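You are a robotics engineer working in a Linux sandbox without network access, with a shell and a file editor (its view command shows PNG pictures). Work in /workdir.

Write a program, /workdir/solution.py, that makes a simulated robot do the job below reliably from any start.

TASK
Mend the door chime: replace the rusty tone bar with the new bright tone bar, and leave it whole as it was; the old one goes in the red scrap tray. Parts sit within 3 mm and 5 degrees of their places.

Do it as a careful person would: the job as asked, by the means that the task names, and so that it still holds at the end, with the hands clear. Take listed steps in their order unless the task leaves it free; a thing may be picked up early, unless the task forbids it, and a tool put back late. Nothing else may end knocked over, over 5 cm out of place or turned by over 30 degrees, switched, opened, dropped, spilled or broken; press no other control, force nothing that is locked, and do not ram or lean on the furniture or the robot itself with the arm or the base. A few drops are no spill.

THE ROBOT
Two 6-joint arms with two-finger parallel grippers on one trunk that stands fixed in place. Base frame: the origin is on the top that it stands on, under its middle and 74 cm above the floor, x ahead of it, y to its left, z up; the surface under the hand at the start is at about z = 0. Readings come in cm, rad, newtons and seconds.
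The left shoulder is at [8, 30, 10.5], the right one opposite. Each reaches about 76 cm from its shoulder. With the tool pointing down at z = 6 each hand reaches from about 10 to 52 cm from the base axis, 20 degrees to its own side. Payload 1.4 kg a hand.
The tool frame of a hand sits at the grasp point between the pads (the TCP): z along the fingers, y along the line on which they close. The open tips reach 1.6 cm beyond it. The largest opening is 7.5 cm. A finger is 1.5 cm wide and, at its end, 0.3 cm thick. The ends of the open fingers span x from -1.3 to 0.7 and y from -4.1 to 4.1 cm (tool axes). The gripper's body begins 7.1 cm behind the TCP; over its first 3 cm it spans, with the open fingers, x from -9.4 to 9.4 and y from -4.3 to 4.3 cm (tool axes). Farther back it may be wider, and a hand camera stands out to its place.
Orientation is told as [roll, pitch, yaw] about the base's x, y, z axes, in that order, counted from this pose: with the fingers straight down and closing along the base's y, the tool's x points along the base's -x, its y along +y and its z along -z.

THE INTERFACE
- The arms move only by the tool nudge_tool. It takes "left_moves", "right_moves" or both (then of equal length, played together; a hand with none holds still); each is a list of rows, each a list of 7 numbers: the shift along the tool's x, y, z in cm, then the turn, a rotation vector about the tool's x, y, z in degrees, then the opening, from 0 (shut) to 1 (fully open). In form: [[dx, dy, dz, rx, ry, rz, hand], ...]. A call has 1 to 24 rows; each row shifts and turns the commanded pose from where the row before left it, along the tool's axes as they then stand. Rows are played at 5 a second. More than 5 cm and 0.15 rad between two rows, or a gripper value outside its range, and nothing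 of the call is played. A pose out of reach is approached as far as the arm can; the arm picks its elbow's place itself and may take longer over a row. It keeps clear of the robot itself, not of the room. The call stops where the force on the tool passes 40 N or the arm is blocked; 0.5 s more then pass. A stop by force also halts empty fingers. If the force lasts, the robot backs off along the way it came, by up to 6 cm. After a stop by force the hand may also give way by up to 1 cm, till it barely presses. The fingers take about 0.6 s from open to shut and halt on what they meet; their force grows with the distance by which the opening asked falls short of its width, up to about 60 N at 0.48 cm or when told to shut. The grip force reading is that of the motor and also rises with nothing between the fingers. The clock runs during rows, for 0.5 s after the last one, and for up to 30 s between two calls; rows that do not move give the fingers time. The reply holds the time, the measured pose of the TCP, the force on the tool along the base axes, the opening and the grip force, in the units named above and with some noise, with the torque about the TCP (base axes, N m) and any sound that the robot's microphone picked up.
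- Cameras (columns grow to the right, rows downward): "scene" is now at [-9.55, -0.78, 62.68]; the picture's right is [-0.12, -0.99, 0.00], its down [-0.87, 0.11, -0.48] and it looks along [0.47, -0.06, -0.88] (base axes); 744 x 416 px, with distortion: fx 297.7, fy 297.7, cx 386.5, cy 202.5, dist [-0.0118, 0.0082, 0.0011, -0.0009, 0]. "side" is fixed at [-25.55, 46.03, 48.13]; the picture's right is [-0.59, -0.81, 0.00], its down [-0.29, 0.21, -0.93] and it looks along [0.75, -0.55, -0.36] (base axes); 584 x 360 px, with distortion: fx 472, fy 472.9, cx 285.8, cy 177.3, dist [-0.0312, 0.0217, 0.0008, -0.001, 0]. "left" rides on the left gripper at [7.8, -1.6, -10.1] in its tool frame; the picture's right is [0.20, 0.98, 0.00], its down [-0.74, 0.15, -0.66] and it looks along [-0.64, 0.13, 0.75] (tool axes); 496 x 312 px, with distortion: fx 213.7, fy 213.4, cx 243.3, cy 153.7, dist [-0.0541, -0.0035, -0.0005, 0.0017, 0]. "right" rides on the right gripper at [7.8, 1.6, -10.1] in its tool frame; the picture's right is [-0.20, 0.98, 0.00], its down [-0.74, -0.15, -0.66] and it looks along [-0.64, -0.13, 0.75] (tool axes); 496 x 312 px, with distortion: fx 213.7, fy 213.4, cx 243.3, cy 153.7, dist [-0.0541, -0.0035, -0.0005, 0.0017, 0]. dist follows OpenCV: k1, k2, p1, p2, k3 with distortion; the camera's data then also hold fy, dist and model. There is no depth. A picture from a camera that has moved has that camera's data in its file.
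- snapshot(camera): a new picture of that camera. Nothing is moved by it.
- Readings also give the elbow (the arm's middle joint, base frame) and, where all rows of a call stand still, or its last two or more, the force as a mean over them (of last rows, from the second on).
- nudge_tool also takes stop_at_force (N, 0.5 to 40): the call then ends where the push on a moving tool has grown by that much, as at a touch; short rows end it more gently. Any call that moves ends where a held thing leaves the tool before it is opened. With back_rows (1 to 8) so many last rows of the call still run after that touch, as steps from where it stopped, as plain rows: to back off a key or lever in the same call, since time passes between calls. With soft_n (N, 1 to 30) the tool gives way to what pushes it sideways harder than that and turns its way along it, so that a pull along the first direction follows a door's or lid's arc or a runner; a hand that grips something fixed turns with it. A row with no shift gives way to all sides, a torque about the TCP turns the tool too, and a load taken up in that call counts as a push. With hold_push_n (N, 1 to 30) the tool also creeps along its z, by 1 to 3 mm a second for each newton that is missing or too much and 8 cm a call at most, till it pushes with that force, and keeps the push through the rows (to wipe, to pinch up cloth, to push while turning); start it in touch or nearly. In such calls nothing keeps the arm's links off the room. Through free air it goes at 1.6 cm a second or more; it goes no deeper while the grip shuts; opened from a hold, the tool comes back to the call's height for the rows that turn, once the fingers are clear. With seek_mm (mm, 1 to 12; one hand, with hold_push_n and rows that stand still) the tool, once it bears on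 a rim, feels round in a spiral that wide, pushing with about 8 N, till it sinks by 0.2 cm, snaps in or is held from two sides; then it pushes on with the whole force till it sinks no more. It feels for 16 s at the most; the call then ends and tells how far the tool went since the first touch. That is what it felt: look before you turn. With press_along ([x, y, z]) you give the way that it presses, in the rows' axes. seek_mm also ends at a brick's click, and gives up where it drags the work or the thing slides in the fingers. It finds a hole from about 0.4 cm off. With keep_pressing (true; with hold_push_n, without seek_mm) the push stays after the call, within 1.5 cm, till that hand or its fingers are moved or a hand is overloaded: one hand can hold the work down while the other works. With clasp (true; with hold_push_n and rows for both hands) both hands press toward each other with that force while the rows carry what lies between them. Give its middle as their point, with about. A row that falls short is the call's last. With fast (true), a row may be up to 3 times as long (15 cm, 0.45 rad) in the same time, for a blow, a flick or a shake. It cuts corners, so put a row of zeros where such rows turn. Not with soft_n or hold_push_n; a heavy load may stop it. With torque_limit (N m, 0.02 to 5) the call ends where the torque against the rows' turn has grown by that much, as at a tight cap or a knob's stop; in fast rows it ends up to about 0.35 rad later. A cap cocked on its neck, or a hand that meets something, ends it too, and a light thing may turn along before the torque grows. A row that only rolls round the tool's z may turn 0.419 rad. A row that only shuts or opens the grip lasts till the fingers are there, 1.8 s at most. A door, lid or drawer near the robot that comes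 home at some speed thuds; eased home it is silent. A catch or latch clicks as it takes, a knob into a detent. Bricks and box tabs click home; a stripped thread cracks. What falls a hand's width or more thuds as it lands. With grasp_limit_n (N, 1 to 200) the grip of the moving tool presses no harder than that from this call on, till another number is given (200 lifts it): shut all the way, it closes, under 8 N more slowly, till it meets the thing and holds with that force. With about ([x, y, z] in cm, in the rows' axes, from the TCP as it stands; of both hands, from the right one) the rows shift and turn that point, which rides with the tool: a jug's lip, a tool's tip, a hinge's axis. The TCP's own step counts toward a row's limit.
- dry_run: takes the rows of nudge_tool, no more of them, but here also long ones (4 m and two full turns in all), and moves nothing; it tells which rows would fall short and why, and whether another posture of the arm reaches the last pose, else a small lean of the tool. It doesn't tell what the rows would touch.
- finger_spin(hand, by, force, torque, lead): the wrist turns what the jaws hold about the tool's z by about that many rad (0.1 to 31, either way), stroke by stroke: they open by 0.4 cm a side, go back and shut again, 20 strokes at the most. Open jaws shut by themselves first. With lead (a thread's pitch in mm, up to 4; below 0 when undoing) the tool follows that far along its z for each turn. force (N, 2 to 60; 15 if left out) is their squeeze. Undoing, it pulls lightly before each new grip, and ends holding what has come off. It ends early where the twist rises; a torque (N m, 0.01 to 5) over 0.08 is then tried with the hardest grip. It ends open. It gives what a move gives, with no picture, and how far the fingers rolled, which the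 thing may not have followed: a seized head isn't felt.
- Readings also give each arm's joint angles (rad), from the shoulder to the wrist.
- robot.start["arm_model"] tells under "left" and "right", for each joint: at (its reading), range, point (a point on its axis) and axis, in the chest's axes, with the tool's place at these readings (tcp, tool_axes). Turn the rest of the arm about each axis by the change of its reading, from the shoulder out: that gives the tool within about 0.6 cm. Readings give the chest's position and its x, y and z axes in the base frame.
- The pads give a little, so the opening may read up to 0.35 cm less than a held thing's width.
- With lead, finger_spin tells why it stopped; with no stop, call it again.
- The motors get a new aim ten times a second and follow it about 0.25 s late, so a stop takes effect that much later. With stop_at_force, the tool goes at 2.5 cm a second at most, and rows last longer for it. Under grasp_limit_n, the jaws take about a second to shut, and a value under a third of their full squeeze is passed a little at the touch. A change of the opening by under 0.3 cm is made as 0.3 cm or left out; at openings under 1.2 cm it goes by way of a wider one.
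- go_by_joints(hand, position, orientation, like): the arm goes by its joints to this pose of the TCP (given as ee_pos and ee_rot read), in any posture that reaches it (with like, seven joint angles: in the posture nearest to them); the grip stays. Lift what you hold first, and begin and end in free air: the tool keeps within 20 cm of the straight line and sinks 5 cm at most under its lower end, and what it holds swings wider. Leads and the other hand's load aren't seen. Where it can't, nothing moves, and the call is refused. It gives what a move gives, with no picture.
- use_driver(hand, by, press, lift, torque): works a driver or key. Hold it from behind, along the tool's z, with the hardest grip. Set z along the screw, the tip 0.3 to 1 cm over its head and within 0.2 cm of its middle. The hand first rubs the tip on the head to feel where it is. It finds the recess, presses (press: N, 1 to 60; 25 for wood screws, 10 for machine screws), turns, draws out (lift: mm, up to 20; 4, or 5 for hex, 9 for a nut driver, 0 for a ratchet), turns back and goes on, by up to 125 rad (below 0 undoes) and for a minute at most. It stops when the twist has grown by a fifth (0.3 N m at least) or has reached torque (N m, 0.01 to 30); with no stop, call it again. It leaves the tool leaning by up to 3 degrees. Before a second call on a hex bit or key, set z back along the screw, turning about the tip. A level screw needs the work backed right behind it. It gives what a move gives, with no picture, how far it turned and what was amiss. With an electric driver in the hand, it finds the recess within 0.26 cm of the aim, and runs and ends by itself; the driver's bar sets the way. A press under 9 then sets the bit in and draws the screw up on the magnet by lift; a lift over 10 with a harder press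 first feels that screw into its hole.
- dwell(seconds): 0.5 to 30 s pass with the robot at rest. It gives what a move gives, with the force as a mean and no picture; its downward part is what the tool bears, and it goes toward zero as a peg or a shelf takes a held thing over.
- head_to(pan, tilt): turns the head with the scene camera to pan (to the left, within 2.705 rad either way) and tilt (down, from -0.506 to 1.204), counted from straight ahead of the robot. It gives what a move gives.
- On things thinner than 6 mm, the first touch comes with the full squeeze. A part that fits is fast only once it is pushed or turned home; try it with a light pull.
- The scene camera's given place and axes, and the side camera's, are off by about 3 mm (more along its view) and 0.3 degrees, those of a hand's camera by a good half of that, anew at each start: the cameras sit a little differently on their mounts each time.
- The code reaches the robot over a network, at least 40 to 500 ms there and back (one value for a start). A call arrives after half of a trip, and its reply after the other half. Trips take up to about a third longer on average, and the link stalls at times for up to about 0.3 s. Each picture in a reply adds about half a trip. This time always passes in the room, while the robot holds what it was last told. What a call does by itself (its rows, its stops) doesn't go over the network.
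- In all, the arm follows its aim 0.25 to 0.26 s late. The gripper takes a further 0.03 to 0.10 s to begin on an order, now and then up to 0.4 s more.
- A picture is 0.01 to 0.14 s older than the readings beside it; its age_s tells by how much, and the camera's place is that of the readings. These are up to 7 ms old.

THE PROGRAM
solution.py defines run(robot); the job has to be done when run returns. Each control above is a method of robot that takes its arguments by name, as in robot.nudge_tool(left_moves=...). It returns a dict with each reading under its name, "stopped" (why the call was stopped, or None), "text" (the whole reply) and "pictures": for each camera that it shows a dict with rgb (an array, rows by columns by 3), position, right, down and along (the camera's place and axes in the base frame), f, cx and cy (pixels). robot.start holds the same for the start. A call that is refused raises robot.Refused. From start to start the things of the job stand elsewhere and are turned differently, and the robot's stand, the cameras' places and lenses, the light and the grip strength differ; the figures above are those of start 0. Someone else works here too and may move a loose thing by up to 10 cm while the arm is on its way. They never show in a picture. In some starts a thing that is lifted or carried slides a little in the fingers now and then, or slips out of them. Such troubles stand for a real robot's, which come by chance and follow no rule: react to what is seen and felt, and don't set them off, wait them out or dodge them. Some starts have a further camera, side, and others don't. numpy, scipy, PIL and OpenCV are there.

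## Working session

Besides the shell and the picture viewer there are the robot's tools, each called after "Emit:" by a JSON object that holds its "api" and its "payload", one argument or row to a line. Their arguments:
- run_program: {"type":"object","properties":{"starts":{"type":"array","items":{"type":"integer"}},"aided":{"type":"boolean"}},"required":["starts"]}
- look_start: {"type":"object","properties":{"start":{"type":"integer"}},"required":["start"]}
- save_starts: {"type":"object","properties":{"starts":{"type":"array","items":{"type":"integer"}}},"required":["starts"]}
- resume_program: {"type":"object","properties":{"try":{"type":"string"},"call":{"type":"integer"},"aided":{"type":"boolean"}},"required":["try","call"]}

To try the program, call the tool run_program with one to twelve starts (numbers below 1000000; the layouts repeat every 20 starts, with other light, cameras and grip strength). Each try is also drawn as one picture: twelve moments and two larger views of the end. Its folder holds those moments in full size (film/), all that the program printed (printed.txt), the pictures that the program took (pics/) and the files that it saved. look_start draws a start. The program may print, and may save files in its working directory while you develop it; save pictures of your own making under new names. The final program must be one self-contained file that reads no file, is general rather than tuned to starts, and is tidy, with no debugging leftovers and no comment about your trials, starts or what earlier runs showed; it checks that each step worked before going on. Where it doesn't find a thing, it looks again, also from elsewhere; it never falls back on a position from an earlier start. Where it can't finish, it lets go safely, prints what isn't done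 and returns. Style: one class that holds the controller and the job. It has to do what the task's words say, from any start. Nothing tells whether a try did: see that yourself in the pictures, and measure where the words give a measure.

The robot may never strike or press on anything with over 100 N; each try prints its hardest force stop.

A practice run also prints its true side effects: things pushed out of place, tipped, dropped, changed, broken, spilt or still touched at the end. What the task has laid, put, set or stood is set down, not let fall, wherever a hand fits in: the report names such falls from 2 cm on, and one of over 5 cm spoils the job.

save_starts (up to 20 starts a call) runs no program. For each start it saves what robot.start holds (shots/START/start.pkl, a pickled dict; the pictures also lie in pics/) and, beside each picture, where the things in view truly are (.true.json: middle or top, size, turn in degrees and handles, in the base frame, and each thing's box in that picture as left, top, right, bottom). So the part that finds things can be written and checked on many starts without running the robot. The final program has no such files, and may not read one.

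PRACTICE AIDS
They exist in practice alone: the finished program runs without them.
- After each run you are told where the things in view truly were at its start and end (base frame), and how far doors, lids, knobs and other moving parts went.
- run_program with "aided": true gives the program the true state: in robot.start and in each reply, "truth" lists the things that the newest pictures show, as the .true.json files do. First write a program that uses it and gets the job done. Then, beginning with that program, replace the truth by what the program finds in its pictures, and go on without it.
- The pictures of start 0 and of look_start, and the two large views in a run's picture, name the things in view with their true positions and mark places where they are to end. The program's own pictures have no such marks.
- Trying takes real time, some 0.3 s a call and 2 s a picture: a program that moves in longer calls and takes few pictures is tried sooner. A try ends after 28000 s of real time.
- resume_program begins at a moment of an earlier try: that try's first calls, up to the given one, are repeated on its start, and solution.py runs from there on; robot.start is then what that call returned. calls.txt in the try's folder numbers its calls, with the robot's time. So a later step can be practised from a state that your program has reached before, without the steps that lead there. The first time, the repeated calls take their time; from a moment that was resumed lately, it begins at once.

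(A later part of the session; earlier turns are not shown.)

```bash
cd /workdir && ls runs | tail -5 && grep -n "MISHAP" runs/010_start20/log.txt; sed -n 25,175p runs/010_start20/log.txt | cut -c1-190
```

```text
009_start32
010_start20
010_start26
010_start28
010_start32
105:106 106.3 MISHAP the rusty bar is not where it was set down
234:158 204.2 MISHAP the rusty bar is nowhere to be seen
342:210 283.4 MISHAP the rusty bar is not where it was set down
416:243 337.5 MISHAP the rusty bar is nowhere to be seen
493:281 414.5 MISHAP the rusty bar is nowhere to be seen
 23  27.3 look right sc 0.94 sup 102 x [-0.07 -0.06 -0.00][-0.1 -0.0 -0.0] g [0.8 0.8 0.7]
 23  27.3 see cover sc 1.00 sup 313 at [-17.95 6.45 0.04][0.3 0.2 0.2] x [-0.04 -0.05 0.04][0.3 0.2 -0.0]
 24  30.0 move r tip [-4.00 4.03 7.97] lead [0.04 -0.01 -0.13] F [0.3 -1.3 -0.4] w 3.25 off [-0.02 0.03 0.13]
 25  30.0 look right sc 0.96 sup 174 x [0.09 -0.10 0.01][-0.1 -0.1 0.1] g [0.9 0.9 0.9]
 26  31.6 move r tip [-3.87 3.97 6.01] lead [-0.05 -0.03 -0.28] F [0.6 0.8 -0.6] w 3.25 off [0.11 -0.03 0.27]
 27  31.6 look right sc 0.97 sup 184 x [0.04 -0.02 0.02][-0.0 -0.1 0.1] g [0.8 0.8 0.8]
 28  32.6 settled r tip [-3.98 3.96 5.67] lead [-0.05 -0.01 -0.18] F [-0.2 -0.8 -0.9] w 2.73 off [0.01 -0.04 -0.07]
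 29  33.6 sink r tip [-4.02 4.00 5.20] lead [-0.02 -0.03 -0.31] F [-0.6 0.7 -0.5] w 2.73 off [-0.02 -0.00 0.96]
 30  34.6 sink r tip [-4.02 3.97 4.52] lead [-0.00 -0.01 -0.23] F [0.7 0.7 -0.1] w 2.73 off [-0.02 -0.03 0.27]
 31  35.4 sink r tip [-4.00 4.04 4.37] lead [-0.01 -0.07 -0.30] F [1.0 0.2 0.3] w 2.73 off [-0.00 0.04 0.12]
 32  36.2 sink r tip [-4.04 3.96 4.09] lead [0.03 -0.02 -0.17] F [1.1 0.1 0.5] w 2.73 off [-0.04 -0.04 -0.16]
 33  36.2 look right sc 0.94 sup 182 x [-0.01 0.01 0.01][-0.0 -0.1 0.1] g [0.8 0.8 0.8]
 34  37.4 gripped r tip [-3.97 3.95 4.09] lead [-0.03 -0.02 -0.17] F [-0.3 -0.3 0.7] w 1.48 
 35  38.4 pull r tip [-4.01 3.90 4.12] lead [0.00 0.03 0.40] F [-0.4 -0.7 -4.5] w 1.48 thing [-4.01 3.95 3.93][-0.1 0.2 0.1] 
 36  39.4 pull r tip [-4.05 3.83 4.18] lead [0.02 0.09 0.95] F [-1.4 -0.6 -8.6] w 1.48 thing [-4.05 3.88 3.99][-0.5 0.8 0.0] 
 37  40.3 pull r tip [-4.07 3.85 4.17] lead [0.04 0.07 1.56] F [-1.1 -0.4 -8.9] w 1.48 thing [-4.08 3.89 3.98][-0.7 1.1 0.1] 
 38   HEARD pop
 38  41.5 pull r tip [-3.96 3.96 5.57] lead [-0.06 -0.03 0.76] F [0.2 0.2 0.1] w 1.48 thing [-3.97 4.01 5.38][-0.4 0.9 -0.0] 
 39  42.3 move r tip [-3.97 4.06 5.76] lead [-0.01 -0.11 0.09] F [0.5 1.1 1.1] w 1.48 thing [-3.97 4.11 5.57][-0.1 0.3 -0.1] off [0.01 0.11 -0.08]
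 40  44.5 move r tip [-0.15 7.91 3.59] lead [0.14 0.15 -0.20] F [0.6 0.2 -0.4] w 1.48 thing [-0.15 7.96 3.40][0.2 0.1 -0.3] off [-0.14 -0.14 0.20]
 41  44.5 look right sc 0.96 sup 153 x [-0.21 0.05 -0.18][0.1 -0.1 -0.1] g [0.7 0.7 0.7]
 41  44.5 see keeper sc 1.00 sup 11 at [-0.12 7.81 3.15][0.1 0.1 -0.4] x [0.02 0.01 -0.05][0.0 -0.0 -0.0]
 42  45.5 sink r tip [-0.01 8.00 2.95] lead [0.09 0.16 -0.11] F [0.4 -1.0 0.4] w 1.48 thing [0.01 8.05 2.71][0.1 0.3 -0.4] off [0.01 -0.05 1.21]
 43  46.3 sink r tip [0.03 8.09 2.86] lead [0.04 0.11 -0.41] F [0.8 0.8 1.7] w 1.48 thing [0.04 8.15 2.62][0.1 0.2 -0.3] off [0.05 0.05 1.12]
 44  47.1 sink r tip [0.03 8.11 2.84] lead [-0.00 0.07 -0.78] F [0.5 1.3 5.3] w 1.48 thing [0.04 8.17 2.59][0.1 0.2 -0.3] off [0.05 0.06 1.09]
 45  47.9 sink r tip [0.03 8.10 2.83] lead [-0.03 0.05 -1.18] F [0.7 0.0 5.4] w 1.48 thing [0.05 8.16 2.59][0.5 -0.3 -0.3] off [0.04 0.04 1.09]
 49  51.4 look right sc 0.95 sup 140 x [-0.07 0.02 -0.10][0.1 -0.1 -0.1] g [0.8 0.8 0.8]
 49  51.4 see keeper sc 0.98 sup 39 at [0.15 8.18 2.50][0.0 -0.0 -0.3] x [0.04 -0.09 0.00][0.0 -0.0 -0.0]
 50  54.0 move r tip [-4.06 -3.76 7.93] lead [0.04 -0.21 -0.01] F [0.8 0.2 0.0] w 3.17 off [-0.05 0.25 0.08]
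 51  54.0 look right sc 0.96 sup 170 x [0.14 -0.03 0.13][-0.2 0.1 0.1] g [0.9 0.9 0.9]
 52  55.5 move r tip [-4.01 -4.00 6.03] lead [0.05 -0.10 -0.39] F [-0.4 0.6 0.4] w 3.17 off [-0.02 0.00 0.29]
 53  55.5 look right sc 0.97 sup 172 x [0.11 0.02 0.16][-0.1 0.1 0.1] g [0.7 0.7 0.8]
 58  60.1 settled r tip [-4.02 -3.98 5.73] lead [0.06 0.11 0.25] F [-0.1 0.2 -0.2] w 2.68 off [-0.02 0.02 -0.01]
 59  61.1 sink r tip [-3.97 -3.98 5.38] lead [0.03 0.09 -0.01] F [1.6 0.7 -0.7] w 2.68 off [0.02 0.01 1.14]
 60  62.1 sink r tip [-3.90 -4.00 4.95] lead [-0.06 0.10 -0.19] F [0.4 1.0 0.2] w 2.68 off [0.09 -0.01 0.71]
 61  63.0 sink r tip [-3.93 -3.91 4.44] lead [-0.09 0.01 -0.25] F [0.7 0.1 0.8] w 2.68 off [0.05 0.07 0.20]
 62  63.8 sink r tip [-4.00 -3.98 4.26] lead [-0.06 0.03 -0.23] F [-0.5 0.2 0.0] w 2.68 off [-0.02 0.00 0.02]
 63  63.8 look right sc 0.96 sup 162 x [-0.05 0.11 0.10][-0.1 0.0 -0.1] g [0.8 0.8 0.8]
 64  65.0 gripped r tip [-3.99 -4.04 4.30] lead [0.02 0.03 -0.19] F [1.2 -0.8 1.6] w 1.48 
 65  66.3 pull r tip [-3.95 -4.16 4.29] lead [-0.04 0.16 0.41] F [-0.4 -0.6 -2.7] w 1.48 thing [-3.96 -4.12 3.89][-0.1 0.2 -0.3] 
 66  67.5 pull r tip [-4.09 -4.11 4.33] lead [0.07 0.10 0.96] F [-0.3 -1.5 -6.8] w 1.48 thing [-4.10 -4.07 3.93][-0.4 0.7 -0.0] 
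 67   HEARD pop
 67  68.7 pull r tip [-3.97 -4.12 5.07] lead [-0.07 0.13 0.79] F [-0.2 0.3 -1.1] w 1.48 thing [-3.98 -4.08 4.68][-0.5 0.8 -0.1] 
 68  69.5 move r tip [-3.96 -4.06 5.74] lead [-0.05 0.02 0.29] F [-0.3 -0.4 -0.4] w 1.48 thing [-3.96 -4.02 5.35][-0.3 0.3 0.0] off [0.04 -0.01 -0.30]
 69  72.1 move r tip [0.15 5.23 3.95] lead [-0.15 0.06 -0.35] F [2.1 0.9 0.0] w 1.48 thing [0.15 5.27 3.55][0.5 -0.0 -0.0] off [0.15 -0.05 0.35]
 70  72.1 look right sc 0.90 sup 152 x [-0.10 0.07 -0.01][0.0 -0.0 0.0] g [0.7 0.7 0.8]
 70  72.1 see keeper sc 1.00 sup 7 at [0.16 5.16 3.58][0.5 -0.1 0.1] x [0.02 0.00 0.02][-0.0 -0.0 -0.0]
 71  73.1 sink r tip [0.02 5.26 3.48] lead [-0.15 0.06 -0.30] F [2.6 0.4 -0.2] w 1.48 thing [0.03 5.30 3.11][0.5 0.0 -0.0] off [0.04 -0.01 1.61]
 72  73.9 sink r tip [-0.03 5.29 3.13] lead [-0.14 0.06 -0.34] F [0.5 0.4 -0.4] w 1.48 thing [-0.01 5.33 2.75][0.5 0.1 0.1] off [-0.01 0.01 1.25]
 73  74.7 sink r tip [-0.04 5.27 2.99] lead [-0.13 0.07 -0.60] F [0.4 0.0 2.6] w 1.48 thing [-0.02 5.31 2.61][0.5 0.1 0.1] off [-0.02 -0.00 1.12]
 74  75.5 sink r tip [-0.05 5.31 2.96] lead [-0.09 0.05 -0.97] F [0.2 0.5 4.4] w 1.48 thing [-0.03 5.35 2.58][0.6 -0.3 0.0] off [-0.04 0.03 1.08]
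 75  76.3 sink r tip [-0.01 5.26 2.96] lead [-0.10 0.08 -1.38] F [1.4 0.5 6.9] w 1.48 thing [0.02 5.30 2.59][0.7 -0.6 -0.2] off [-0.01 -0.02 1.09]
 79  79.8 look right sc 0.95 sup 154 x [-0.07 0.03 -0.03][0.0 -0.0 -0.0] g [0.8 0.8 0.8]
 79  79.8 see keeper sc 1.00 sup 40 at [-0.03 5.26 2.50][0.0 -0.0 -0.1] x [0.03 -0.06 0.00][0.0 -0.0 -0.0]
 80  82.0 move r tip [-4.09 0.03 6.57] lead [0.06 0.01 0.08] F [1.0 0.5 0.6] w 3.80 off [-0.09 0.04 -0.03]
 81  82.0 look right sc 0.99 sup 172 x [0.01 -0.12 -0.03][0.3 -0.1 0.2] g [0.8 0.8 0.8]
 82  83.4 move r tip [-3.88 0.04 4.76] lead [-0.07 -0.06 -0.26] F [-0.3 0.1 0.8] w 3.80 off [0.11 0.05 0.25]
 83  83.4 look right sc 0.99 sup 157 x [0.02 -0.00 0.03][0.1 -0.0 0.2] g [0.8 0.8 0.8]
 86  86.6 settled r tip [-4.03 -0.01 4.43] lead [0.05 0.06 0.18] F [-0.1 1.0 -0.2] w 3.30 off [-0.03 -0.00 -0.08]
 87  87.6 sink r tip [-3.81 0.01 4.30] lead [-0.13 0.05 -0.29] F [0.9 0.6 1.0] w 3.30 off [0.18 0.00 0.83]
 88  88.6 sink r tip [-4.03 0.06 3.67] lead [-0.05 -0.00 -0.27] F [0.4 -0.3 0.7] w 3.30 off [-0.04 0.05 0.21]
 89  89.3 sink r tip [-4.09 -0.04 3.44] lead [0.03 0.05 -0.20] F [0.0 0.6 -0.1] w 3.30 off [-0.10 -0.04 -0.02]
 90  89.3 look right sc 0.93 sup 142 x [-0.07 0.04 0.06][0.1 -0.0 0.1] g [0.7 0.7 0.7]
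 91  90.6 gripped r tip [-4.03 -0.13 3.43] lead [0.00 0.07 -0.16] F [1.0 0.4 0.9] w 2.08 
 92  91.5 pull r tip [-4.06 -0.15 3.63] lead [0.02 0.10 0.24] F [-0.5 0.2 -1.2] w 2.08 thing [-4.06 -0.02 3.79][-0.2 0.2 -0.1] 
 93  92.5 pull r tip [-4.05 -0.15 3.99] lead [0.01 0.11 0.47] F [0.5 -0.1 -1.6] w 2.08 thing [-4.06 -0.01 4.16][-0.2 0.4 -0.1] 
 94  93.5 pull r tip [-4.10 -0.08 4.55] lead [0.05 0.05 0.51] F [-0.2 -0.2 -2.0] w 2.08 thing [-4.10 0.05 4.72][-0.4 0.4 0.0] 
 95  94.3 move r tip [-4.16 -0.27 5.04] lead [0.11 0.13 0.44] F [0.1 0.0 -1.4] w 2.08 thing [-4.16 -0.13 5.21][-0.4 0.6 -0.2] off [-0.12 -0.12 -0.44]
 96  98.9 move r tip [-2.84 25.00 5.01] lead [-0.08 0.27 0.12] F [-1.1 -1.4 -0.1] w 2.08 thing [-2.84 25.13 5.18][-0.2 0.3 -0.4] off [0.08 -0.26 -0.12]
 97  98.9 look right sc 0.28 sup 4 x [-0.16 -0.11 -0.17][0.3 -0.3 -0.1] g [0.8 0.9 0.9]
 97  98.9 see rusty bar sc 0.71 sup 24 at [-2.92 25.15 5.29][1.1 0.2 -0.1] x [-0.00 0.06 0.10][1.1 -0.0 0.4]
 97  98.9 see scrap tray sc 0.93 sup 53 at [-2.01 26.37 1.58][0.3 0.0 -0.2] x [0.89 0.96 0.12][0.5 0.0 0.2]
 98 100.5 move r tip [-1.94 25.98 2.50] lead [-0.08 0.20 -0.21] F [0.3 1.1 -1.1] w 2.08 thing [-1.94 26.17 2.77][0.1 0.2 -0.2] off [0.07 -0.19 0.21]
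 99 100.5 look right sc 0.29 sup 3 x [-0.17 -0.12 -0.20][0.4 -0.3 -0.1] g [0.8 0.9 0.9]
 99 100.5 see rusty bar sc 0.52 sup 17 at [-1.97 26.36 2.88][-4.0 0.1 -0.8] x [0.01 0.30 0.21][-3.1 -0.0 -0.1]
100 101.5 sink r tip [-1.91 26.10 2.42] lead [-0.15 0.21 -0.53] F [0.9 0.3 0.6] w 2.08 thing [-1.92 26.30 2.69][0.3 0.1 -0.2] off [0.10 -0.07 2.18]
101 102.3 sink r tip [-1.88 26.24 2.39] lead [-0.25 0.14 -0.90] F [0.8 0.5 2.4] w 2.08 thing [-1.88 26.43 2.66][0.6 -0.1 -0.3] off [0.13 0.05 2.15]
102 103.1 sink r tip [-1.85 26.29 2.36] lead [-0.35 0.05 -1.27] F [-0.9 -1.8 4.2] w 2.08 thing [-1.86 26.49 2.63][0.8 -0.5 -0.5] off [0.14 0.10 2.12]
106 106.3 look right sc 1.00 sup 16 x [-0.29 0.09 -0.27][0.2 -0.5 -0.1] g [0.7 0.9 0.8]
106 106.3 see rusty bar sc 0.00 sup 0 at [-1.90 26.29 1.50][0.0 0.0 -0.4] x [0.00 0.00 0.00][0.0 0.0 0.0]
106 106.3 MISHAP the rusty bar is not where it was set down
108 109.0 move r tip [-1.78 25.88 9.00] lead [-0.01 0.17 -0.23] F [-0.9 0.6 -0.3] w 4.39 off [-0.04 -0.13 0.30]
109 110.5 move r tip [-1.66 26.03 7.30] lead [-0.21 0.27 -2.44] F [0.5 0.5 0.7] w 3.80 off [0.23 -0.23 2.45]
110 110.5 look right sc 1.00 sup 16 x [-0.10 0.00 -0.07][0.1 -0.1 -0.0] g [0.8 0.9 0.9]
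110 110.5 see rusty bar sc 0.64 sup 21 at [-1.84 26.95 2.02][-1.7 -0.0 -0.9] x [0.06 0.00 0.09][-1.7 -0.0 -0.9]
110 110.5 see rusty bar sc 0.64 sup 24 at [-1.87 25.23 1.91][2.2 -0.1 -0.7] x [0.04 1.80 -0.02][2.2 -0.1 -0.7]
110 110.5 see rusty bar sc 0.65 sup 17 at [-1.79 30.61 1.89][-0.5 -0.0 -0.7] x [-0.10 0.14 -0.05][-0.5 -0.0 -0.8]
110 110.5 see rusty bar sc 0.59 sup 17 at [-1.98 19.52 1.83][-0.5 -0.4 -1.2] x [-0.08 -0.38 -0.11][-0.5 -0.4 -1.2]
111 115.6 move r tip [0.30 -16.43 13.69] lead [-0.03 -0.28 -0.04] F [0.3 0.9 0.9] w 3.80 off [0.02 0.32 0.09]
112 119.8 move l tip [-1.85 33.28 13.84] lead [-0.07 -0.00 0.16] F [-1.0 0.9 -1.7] w 7.49 off [0.07 0.00 -0.16]
113 119.8 look left sc 0.96 sup 52 x [0.15 -0.25 0.52][2.8 2.1 2.0] g [1.0 1.3 1.2]
113 119.8 see rusty bar sc 0.59 sup 17 at [-1.85 26.70 2.19][-3.1 0.2 -0.7] x [-0.17 0.42 0.26][-3.1 0.2 -0.8]
113 119.8 see rusty bar sc 0.58 sup 12 at [-1.72 23.44 1.94][-0.1 -0.0 -3.0] x [0.18 0.67 0.01][-0.1 -0.0 -3.0]
113 119.8 see rusty bar sc 0.61 sup 17 at [-1.89 27.66 3.07][-4.5 0.3 -0.8] x [-0.21 -2.13 1.14][-4.5 0.3 -0.9]
113 119.8 see rusty bar sc 0.50 sup 10 at [-1.90 19.46 1.84][-0.4 -0.0 -0.7] x [-0.01 0.21 -0.09][-0.4 -0.0 -0.7]
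114 122.3 move l tip [-0.07 42.47 13.47] lead [0.02 -0.09 -0.03] F [-0.3 0.5 0.3] w 7.49 off [-0.02 0.09 0.03]
115 122.3 look scene sc 0.87 sup 71 x [0.02 0.15 0.70][-0.1 -0.1 0.0] g [1.3 1.3 1.3]
115 122.3 see rusty bar sc 1.00 sup 14 at [-2.09 25.88 1.87][-0.7 -0.4 -1.1] x [0.13 -0.08 -0.06][-0.7 -0.4 -1.2]
115 122.3 see rusty bar sc 0.77 sup 10 at [-2.25 24.12 2.06][0.1 -0.4 -0.4] x [-0.04 1.69 0.13][0.1 -0.4 -0.4]
115 122.3 see rusty bar sc 0.85 sup 7 at [-2.13 29.34 1.96][0.1 -0.0 0.1] x [0.09 -0.14 0.02][0.1 -0.0 0.0]
115 122.3 see rusty bar sc 1.00 sup 6 at [17.77 -39.76 -0.03][0.8 0.6 80.1] x [0.55 -0.27 -0.03][0.9 -0.1 0.1]
116 129.0 move r tip [-2.07 25.90 5.79] lead [-0.02 -0.00 -0.55] F [-0.5 -1.4 -0.9] w 3.80 off [0.02 0.01 0.55]
117 129.0 look right sc 1.00 sup 16 x [-0.06 0.08 -0.03][-0.0 -0.1 -0.0] g [0.8 1.0 1.0]
117 129.0 see rusty bar sc 0.72 sup 23 at [-1.88 27.38 2.30][-7.6 0.1 -1.1] x [-0.00 0.64 0.37][-7.6 0.1 -1.1]
117 129.0 see rusty bar sc 0.60 sup 26 at [-1.94 23.41 2.67][-7.0 -0.1 -1.1] x [-0.07 0.19 0.73][-7.0 -0.1 -1.1]
117 129.0 see rusty bar sc 0.62 sup 15 at [-1.81 30.23 1.82][0.2 0.0 -0.8] x [0.06 -0.05 -0.11][0.2 0.0 -0.8]
117 129.0 see rusty bar sc 0.63 sup 17 at [-2.03 18.27 2.93][-0.1 -0.9 -0.8] x [-0.16 -1.44 1.00][-0.2 -0.9 -0.9]
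118 134.2 move r tip [0.20 -16.59 13.60] lead [0.02 -0.12 0.03] F [-0.3 0.4 -0.9] w 3.80 off [-0.07 0.15 0.00]
119 136.6 move l tip [-1.69 27.46 5.48] lead [-0.18 -0.11 -0.28] F [0.1 0.6 0.0] w 3.80 off [0.17 0.12 0.29]
120 136.6 look left sc 0.81 sup 12 x [0.01 0.29 -0.08][-0.0 0.1 0.1] g [0.9 1.2 1.1]
120 136.6 see rusty bar sc 0.39 sup 18 at [-1.38 25.90 2.13][0.9 -0.1 -0.9] x [0.05 0.06 0.19][0.9 -0.1 -0.9]
120 136.6 see rusty bar sc 0.37 sup 14 at [-1.48 21.68 2.52][-3.5 0.7 -1.1] x [-0.05 -0.62 0.58][-3.5 0.7 -1.2]
120 136.6 see rusty bar sc 0.46 sup 21 at [-1.47 28.93 3.78][-3.7 -0.1 -1.2] x [-0.25 -0.41 1.84][-3.7 -0.1 -1.3]
120 136.6 see rusty bar sc 0.32 sup 10 at [-1.28 32.76 2.21][-0.5 0.2 -1.0] x [-0.06 -0.12 0.28][-0.5 0.2 -1.0]
121 139.5 move l tip [-7.82 27.35 13.73] lead [-0.09 -0.07 0.27] F [-0.1 -0.3 -0.3] w 7.49 off [0.10 0.07 -0.27]
122 139.5 look left sc 0.95 sup 21 x [0.28 0.22 -0.07][0.4 0.1 0.0] g [1.0 1.2 1.1]
122 139.5 see rusty bar sc 0.78 sup 24 at [-2.11 26.25 2.63][1.7 -1.3 -0.2] x [-0.37 0.24 0.70][1.7 -1.3 -0.3]
122 139.5 see rusty bar sc 0.81 sup 22 at [-2.09 28.93 2.65][-1.1 -1.0 -0.9] x [-0.35 -0.60 0.72][-1.1 -1.0 -1.0]
122 139.5 see rusty bar sc 0.59 sup 16 at [-2.14 21.79 2.60][1.0 -0.7 -0.2] x [-0.18 -0.70 0.67][1.0 -0.7 -0.3]
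122 139.5 see rusty bar sc 0.67 sup 13 at [-1.99 32.99 2.43][-1.3 -1.0 -0.8] x [-0.24 -0.05 0.50][-1.3 -1.0 -0.8]
123 142.3 move l tip [-1.95 28.88 5.78] lead [-0.13 0.06 -0.29] F [0.5 -1.0 0.2] w 3.80 off [0.13 -0.04 0.29]
124 142.3 look left sc 1.00 sup 11 x [-0.03 0.31 0.02][0.0 -0.0 0.1] g [0.9 1.3 1.2]
124 142.3 see rusty bar sc 0.49 sup 20 at [-1.53 26.07 2.05][-0.1 0.5 -0.6] x [-0.10 0.00 0.12][-0.1 0.5 -0.6]
124 142.3 see rusty bar sc 0.33 sup 12 at [-1.67 21.52 3.04][4.4 0.2 -0.2] x [-0.24 -1.04 1.11][4.4 0.2 -0.2]
124 142.3 see rusty bar sc 0.60 sup 28 at [-1.68 29.27 4.05][-4.7 0.2 -0.9] x [-0.25 -0.31 2.12][-4.7 0.3 -0.9]
124 142.3 see rusty bar sc 0.39 sup 12 at [-1.51 32.84 2.27][-0.6 0.2 -0.5] x [-0.07 -0.26 0.34][-0.6 0.2 -0.5]
125 145.1 move l tip [-0.07 42.36 13.42] lead [0.01 0.01 0.02] F [-0.4 0.4 -0.6] w 3.80 off [-0.01 -0.02 -0.02]
126 147.1 move r tip [0.01 -28.75 13.96] lead [-0.01 -0.23 0.05] F [0.9 -0.1 -0.4] w 7.49 off [0.01 0.23 -0.04]
127 147.1 look right sc 0.98 sup 40 x [0.23 0.15 0.11][-0.1 0.5 -0.1] g [0.9 0.9 0.9]
127 147.1 see rusty bar sc 0.41 sup 3 at [10.77 -39.01 0.02][-0.0 -0.0 85.0] x [-0.30 0.00 0.02][-0.0 0.0 -0.1]
127 147.1 see rusty bar sc 0.91 sup 6 at [3.98 -2.75 3.66][1.0 0.5 -0.2] x [0.04 -0.34 -0.24][1.0 0.5 -0.2]
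127 147.1 see rusty bar sc 0.36 sup 5 at [2.27 -8.81 2.71][0.2 0.1 -20.3] x [-0.61 -0.00 0.21][0.2 0.1 -0.3]
128 150.6 move r tip [0.11 -7.22 14.17] lead [-0.13 0.12 -0.24] F [-2.3 -0.5 -0.7] w 7.49 off [0.09 -0.22 0.17]
129 150.6 look right sc 0.99 sup 142 x [-0.01 0.00 0.11][-0.0 0.1 -0.1] g [0.8 0.8 0.9]
129 150.6 see rusty bar sc 0.77 sup 19 at [4.09 3.08 3.36][-0.1 0.6 0.2] x [0.13 -0.00 -0.54][-0.1 0.6 0.1]
129 150.6 see rusty bar sc 0.83 sup 24 at [6.89 -1.97 2.89][0.2 5.4 0.1] x [2.95 0.01 -1.01][0.2 5.4 0.1]
129 150.6 see rusty bar sc 0.49 sup 9 at [-1.96 20.20 1.98][-2.4 -0.0 -0.6] x [0.03 0.41 0.05][-2.4 -0.0 -0.7]
129 150.6 see rusty bar sc 0.52 sup 13 at [4.05 6.61 3.50][0.4 0.5 0.3] x [0.09 0.00 -0.40][0.4 0.5 0.3]
130 153.5 move r tip [6.91 -1.95 6.68] lead [0.01 0.02 -0.53] F [-0.5 0.4 -0.2] w 3.80 off [-0.02 0.03 0.44]
131 153.5 look right sc 0.76 sup 107 x [0.19 -0.06 0.16][0.1 0.2 0.2] g [0.8 0.7 0.8]
131 153.5 see rusty bar sc 0.50 sup 13 at [4.42 4.67 5.66][-2.2 0.1 3.2] x [0.39 0.04 0.36][-2.2 0.1 3.1]
131 153.5 see rusty bar sc 0.51 sup 22 at [4.36 0.37 4.76][-6.5 0.6 2.7] x [0.33 -0.72 0.86][-6.5 0.6 2.7]
131 153.5 see rusty bar sc 0.43 sup 8 at [4.10 8.19 2.52][0.1 0.0 4.5] x [0.52 -0.00 0.02][0.1 0.0 -0.5]
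132 156.5 move r tip [0.49 -16.65 13.51] lead [-0.17 -0.21 -0.02] F [0.4 -0.5 1.5] w 3.80 off [0.21 0.10 -0.09]
133 158.7 move l tip [-0.08 28.97 14.03] lead [0.08 0.02 -0.02] F [-0.2 -0.1 0.3] w 7.49 off [-0.08 -0.02 0.03]
134 158.7 look left sc 0.92 sup 108 x [-0.09 0.09 -0.16][0.3 -0.2 0.0] g [1.0 1.2 1.2]
134 158.7 see rusty bar sc 0.72 sup 22 at [-1.88 23.70 2.37][2.8 0.0 -0.9] x [-0.12 -2.26 0.44][2.8 0.0 -0.9]
134 158.7 see rusty bar sc 0.73 sup 21 at [-1.91 22.21 2.15][-0.3 0.3 -0.9] x [-0.15 -0.23 0.22][-0.3 0.3 -0.9]
134 158.7 see rusty bar sc 0.62 sup 21 at [-1.81 27.24 2.80][-4.2 -0.0 -0.6] x [-0.05 -2.23 0.86][-4.2 -0.0 -0.7]
134 158.7 see rusty bar sc 0.51 sup 14 at [-1.96 19.42 1.98][-0.1 0.0 -1.1] x [0.02 0.50 0.05][-0.1 0.0 -1.1]
135 161.7 move l tip [-0.02 42.25 13.27] lead [-0.03 0.10 0.19] F [-1.0 -0.5 -0.7] w 7.49 off [0.04 -0.12 -0.17]
```

View /workdir/runs/010_start20/film.png

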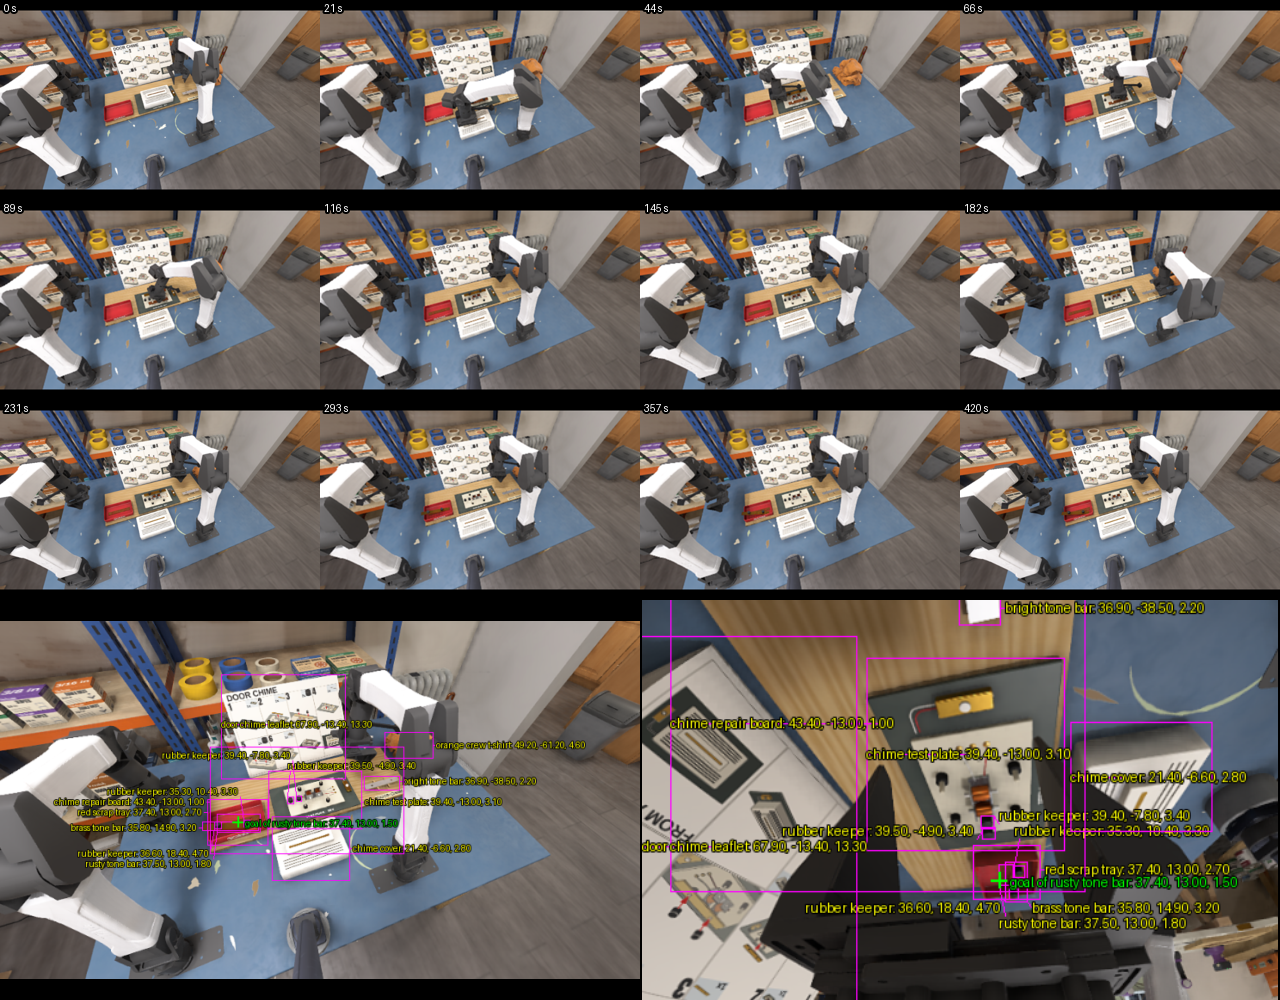

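```bash
cd /workdir && cat dev/replay.py && NC=2 SC=1.5 python3 dev/replay.py 010_start20 97 99 106 110 2>&1 | tail -3
```

```text
"""replay.py RUN call call ... : replays a run with its own solution.py (or CUR=1: the current one) and draws these looks"""
import sys,os,pickle,importlib.util,numpy as np,cv2
sys.path.insert(0,'/workdir/dev'); from draw import *
def load(run):
    start,calls=pickle.load(open(f'/workdir/runs/{run}/calls.pkl','rb'))
    def fat(r):
        if isinstance(r,dict) and r.get('pictures'):
            for p in r['pictures'].values(): p['rgb']=cv2.imdecode(p['rgb'],1)
        return r
    return fat(start),[(n,k,fat(r)) for n,k,r in calls]
def module(path):
    sp=importlib.util.spec_from_file_location('S',path); S=importlib.util.module_from_spec(sp); sp.loader.exec_module(S); return S
class End(BaseException): pass
class Fake:
    class Refused(Exception): pass
    def __init__(s,run,last): s.start,s.calls=load(run); s.i=0; s.last=last
    def __getattr__(s,name):
        def call(**kw):
            if s.i>=min(len(s.calls),s.last) or s.calls[s.i][0]!=name: raise End()
            s.i+=1; r=s.calls[s.i-1][2]
            if isinstance(r,str): raise s.Refused(r)
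            return r
        return call
def replay(run,last=10**6,cur=False):
    S=module('/workdir/solution.py' if cur else f'/workdir/runs/{run}/solution.py'); tap=S.Tap(Fake(run,last)); job=S.Dev(tap); job.keep={}
    try: job.run()
    except End: pass
    except Exception as e: print('ended',repr(e))
    return S,job
if __name__=='__main__':
    run=sys.argv[1]; want=list(map(int,sys.argv[2:])); S,job=replay(run,max(want),os.environ.get('CUR'))
    sc=float(os.environ.get('SC',1.5)); ims=[]
    for n in want:
        v,f=job.keep[n]; im=draw(S,v,[] if os.environ.get('RAW') else f,sc,str(n))
        if os.environ.get('CROP'):
            a=[int(int(x)*sc) for x in os.environ['CROP'].split(',')]; im=im[a[1]:a[3],a[0]:a[2]].copy(); cv2.putText(im,str(n),(3,14),0,.5,(0,255,255))
        ims.append(im)
    grid(ims,int(os.environ.get('NC',2)))
The rusty bar is not where it was set down.
```

```bash
cd /workdir && grep -n "MISHAP\|STOP" runs/010_start26/log.txt; awk '$1>=85 && $1<=125' runs/010_start26/log.txt | cut -c1-180 | head -70
```

```text
100: 99   STOP stopped in row 7 (right hand): the held thing left the tool; the commanded pose is now the measured one
101: 99 102.2 MISHAP the rusty bar slipped out of the fingers
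140:127 129.4 MISHAP the rusty bar is not where it was set down
244:177   STOP stopped in row 22 (right hand): the arm was blocked (hand on something outside); the commanded pose is now the measured one
246:177 229.0 MISHAP the right hand was stopped
250:182   STOP stopped in row 2 (right hand): the force on the tool passed its limit at 45 N (the readings are from after the stop); the commande
362:234 290.9 MISHAP the rusty bar is no longer in its place
370:240 295.8 MISHAP the rusty bar is no longer in its place
 85  88.9 move r tip [-4.18 -0.01 6.46] lead [0.12 0.01 0.08] F [1.3 0.5 0.0] w 3.79 off [-0.18 0.00 -0.06]
 86  88.9 look right sc 0.98 sup 158 x [0.01 -0.02 -0.01][0.0 -0.1 0.0] g [0.9 0.9 0.9]
 87  90.4 move r tip [-4.06 -0.01 4.64] lead [0.08 0.00 -0.21] F [-0.1 -0.2 -0.2] w 3.79 off [-0.07 -0.01 0.22]
 88  90.4 look right sc 0.96 sup 151 x [0.02 -0.01 0.04][0.0 -0.0 0.0] g [0.9 0.9 0.9]
 89  92.0 settled r tip [-4.08 -0.06 4.49] lead [0.15 0.06 -0.25] F [0.2 0.7 0.5] w 3.30 off [-0.08 -0.06 0.06]
 90  93.0 sink r tip [-4.00 -0.01 3.79] lead [0.13 0.04 -0.17] F [0.5 0.1 1.9] w 3.30 off [-0.00 -0.01 0.42]
 91  93.9 sink r tip [-4.00 -0.04 3.47] lead [0.12 0.08 -0.18] F [0.3 -0.5 -0.1] w 3.30 off [0.01 -0.04 0.09]
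 92  94.7 sink r tip [-3.86 0.05 3.31] lead [-0.01 0.02 -0.17] F [-0.1 0.3 -0.4] w 3.30 off [0.14 0.05 -0.07]
 93  94.7 look right sc 0.96 sup 145 x [-0.00 0.03 0.01][0.0 -0.0 0.0] g [0.9 0.9 0.9]
 94  96.0 gripped r tip [-4.00 0.05 3.29] lead [0.14 0.01 -0.14] F [0.1 -0.3 1.3] w 2.11 
 95  97.0 pull r tip [-4.12 -0.00 3.35] lead [0.25 0.06 0.39] F [-0.3 -0.1 -1.0] w 2.11 thing [-4.11 -0.06 3.66][-0.2 0.2 -0.1] 
 96  98.2 pull r tip [-4.15 0.01 3.91] lead [0.28 0.05 0.42] F [0.2 0.4 -1.5] w 2.11 thing [-4.15 -0.04 4.23][-0.2 0.3 -0.0] 
 97  99.4 pull r tip [-4.05 -0.03 4.59] lead [0.18 0.09 0.34] F [-1.6 -0.3 -2.0] w 2.11 thing [-4.05 -0.08 4.91][-0.2 0.3 -0.1] 
 98 100.3 move r tip [-4.29 -0.07 4.92] lead [0.28 0.11 0.41] F [-0.2 -0.3 -1.7] w 2.11 thing [-4.28 -0.12 5.23][-0.3 0.4 -0.0] off [-0.28 -0.12 -0.42]
 99   STOP stopped in row 7 (right hand): the held thing left the tool; the commanded pose is now the measured one
 99 102.2 MISHAP the rusty bar slipped out of the fingers
101 104.8 move r tip [-3.96 7.59 9.73] lead [-0.01 0.11 0.26] F [-0.5 0.9 -0.8] w 1.11 off [0.01 -0.11 -0.27]
102 105.9 move r tip [-3.93 7.68 6.01] lead [-0.07 -0.03 -0.24] F [0.1 0.0 0.4] w 3.79 off [0.07 0.03 0.24]
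103 105.9 look right sc 0.96 sup 115 x [-0.11 0.01 -0.00][-0.0 -0.0 -0.0] g [0.9 0.9 1.0]
103 105.9 see rusty bar sc 0.94 sup 47 at [-3.93 6.18 4.22][-19.0 -1.1 1.2] x [-0.41 -0.28 1.71][-19.0 -0.3 -3.9]
103 105.9 see rusty bar sc 0.53 sup 25 at [-3.96 9.52 2.89][-7.1 -0.4 2.0] x [-0.24 -0.51 0.99][-7.1 -0.1 -3.1]
103 105.9 see rusty bar sc 0.94 sup 47 at [-3.92 5.70 4.41][-17.5 -0.4 1.3] x [-0.58 2.78 1.90][-17.5 0.4 -3.7]
103 105.9 see rusty bar sc 0.45 sup 11 at [-4.10 13.58 2.33][-0.9 -0.1 2.6] x [-0.33 -0.01 0.43][-0.9 -0.1 2.5]
104 108.5 move r tip [-3.97 6.06 7.16] lead [0.03 0.13 -0.00] F [-1.0 -0.1 -0.9] w 3.79 off [-0.04 -0.06 -0.00]
105 108.5 look right sc 0.99 sup 108 x [0.04 0.07 -0.04][-0.1 0.1 -0.1] g [1.0 1.0 1.1]
105 108.5 see rusty bar sc 1.00 sup 46 at [-3.92 6.24 4.14][-18.9 0.2 1.0] x [-0.21 -0.56 1.63][-18.9 0.2 0.9]
105 108.5 see rusty bar sc 0.88 sup 39 at [-3.90 5.43 4.41][-14.0 0.2 1.9] x [-0.22 2.17 1.90][-13.9 0.8 -3.1]
105 108.5 see rusty bar sc 0.63 sup 27 at [-3.98 9.27 3.19][-4.2 0.2 1.8] x [-0.27 -1.09 1.29][-4.2 0.2 1.7]
105 108.5 see rusty bar sc 0.63 sup 20 at [-3.16 -0.04 3.56][3.9 0.0 6.6] x [0.11 0.13 1.06][3.9 -0.1 1.5]
106 110.0 move r tip [-3.90 6.09 7.15] lead [-0.02 0.08 -0.06] F [-1.8 -1.9 -0.8] w 3.79 off [0.02 -0.08 0.07]
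107 110.0 look right sc 0.96 sup 106 x [0.07 -0.00 0.03][-0.0 0.0 0.0] g [1.0 0.9 1.0]
107 110.0 see rusty bar sc 0.98 sup 45 at [-3.90 6.19 4.21][-19.1 0.3 0.8] x [0.02 -0.05 0.06][-0.2 0.0 -0.2]
108 111.5 move r tip [-3.96 6.06 5.37] lead [0.03 0.01 -0.32] F [0.0 0.2 -0.6] w 3.79 off [-0.06 -0.07 0.33]
109 111.5 look right sc 1.00 sup 113 x [0.08 -0.06 -0.01][-0.0 0.0 -0.0] g [1.0 1.0 1.1]
109 111.5 see rusty bar sc 1.00 sup 51 at [-3.92 6.25 4.22][-19.2 0.3 0.8] x [-0.02 0.06 0.01][-0.1 -0.0 -0.1]
111 114.0 settled r tip [-3.88 6.18 4.96] lead [0.10 0.07 -0.05] F [-0.9 -0.2 -1.1] w 3.30 off [0.05 0.01 -0.10]
112 115.0 sink r tip [-3.80 6.32 4.57] lead [-0.01 -0.09 -0.25] F [0.3 0.6 -0.4] w 3.30 off [0.13 0.15 0.56]
113 115.9 sink r tip [-3.89 6.11 4.04] lead [0.01 0.01 -0.17] F [-0.4 -0.4 0.2] w 3.30 off [0.03 -0.06 0.03]
114 115.9 look right sc 0.99 sup 112 x [0.06 -0.06 -0.02][-0.0 0.1 -0.0] g [0.9 0.9 0.9]
114 115.9 see rusty bar sc 0.98 sup 55 at [-3.93 6.24 4.24][-19.2 0.3 0.7] x [-0.01 -0.01 0.02][-0.1 -0.0 -0.0]
115 117.2 gripped r tip [-3.95 6.18 3.97] lead [0.02 -0.01 -0.13] F [-0.8 1.0 1.2] w 2.11 
116 121.1 move r tip [-2.54 25.22 5.26] lead [-0.20 0.22 -0.23] F [0.4 0.6 -0.4] w 2.11 thing [-2.54 25.19 5.53][-0.1 -0.3 -0.6] off [0.25 -0.28 0.23]
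117 121.1 look right sc 1.00 sup 12 x [-0.13 0.05 -0.07][0.0 -0.2 -0.1] g [1.0 1.1 1.1]
117 121.1 see rusty bar sc 0.75 sup 27 at [-2.46 25.15 5.52][-0.3 -0.4 -0.5] x [0.03 -0.06 -0.02][-0.3 0.0 0.0]
117 121.1 see scrap tray sc 0.89 sup 51 at [-2.09 25.93 1.21][-0.4 -0.7 -0.3] x [0.71 0.46 -0.34][0.6 0.6 0.4]
118 122.4 move r tip [-2.09 25.92 2.45] lead [-0.02 0.10 -0.15] F [-0.9 -0.5 -0.4] w 2.11 thing [-2.06 25.83 2.70][-0.4 -0.2 -0.5] off [0.02 -0.10 0.16]
119 122.4 look right sc 1.00 sup 14 x [-0.10 0.10 -0.13][0.1 -0.2 -0.1] g [0.9 1.1 1.1]
119 122.4 see rusty bar sc 0.41 sup 14 at [-2.00 25.92 2.88][-1.9 -0.4 -0.7] x [0.01 0.02 0.16][-1.8 -0.0 -0.0]
120 123.5 sink r tip [-2.07 25.96 2.12] lead [-0.06 0.13 -0.22] F [1.5 2.9 1.9] w 2.11 thing [-2.04 25.87 2.37][-0.3 -0.3 -0.5] off [0.04 -0.06 1.88]
121 124.3 sink r tip [-2.07 25.95 2.08] lead [-0.09 0.18 -0.57] F [0.9 1.7 2.2] w 2.11 thing [-2.04 25.86 2.33][-0.1 -0.4 -0.6] off [0.04 -0.07 1.83]
122 125.1 sink r tip [-2.07 25.96 2.09] lead [-0.12 0.23 -0.98] F [2.2 2.8 3.7] w 2.11 thing [-2.04 25.86 2.34][0.1 -0.5 -0.5] off [0.04 -0.08 1.84]
123 125.9 sink r tip [-2.15 26.00 2.04] lead [-0.07 0.23 -1.33] F [0.1 0.1 5.8] w 2.11 thing [-2.12 25.91 2.29][0.0 -0.5 -0.4] off [-0.04 -0.03 1.79]
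```

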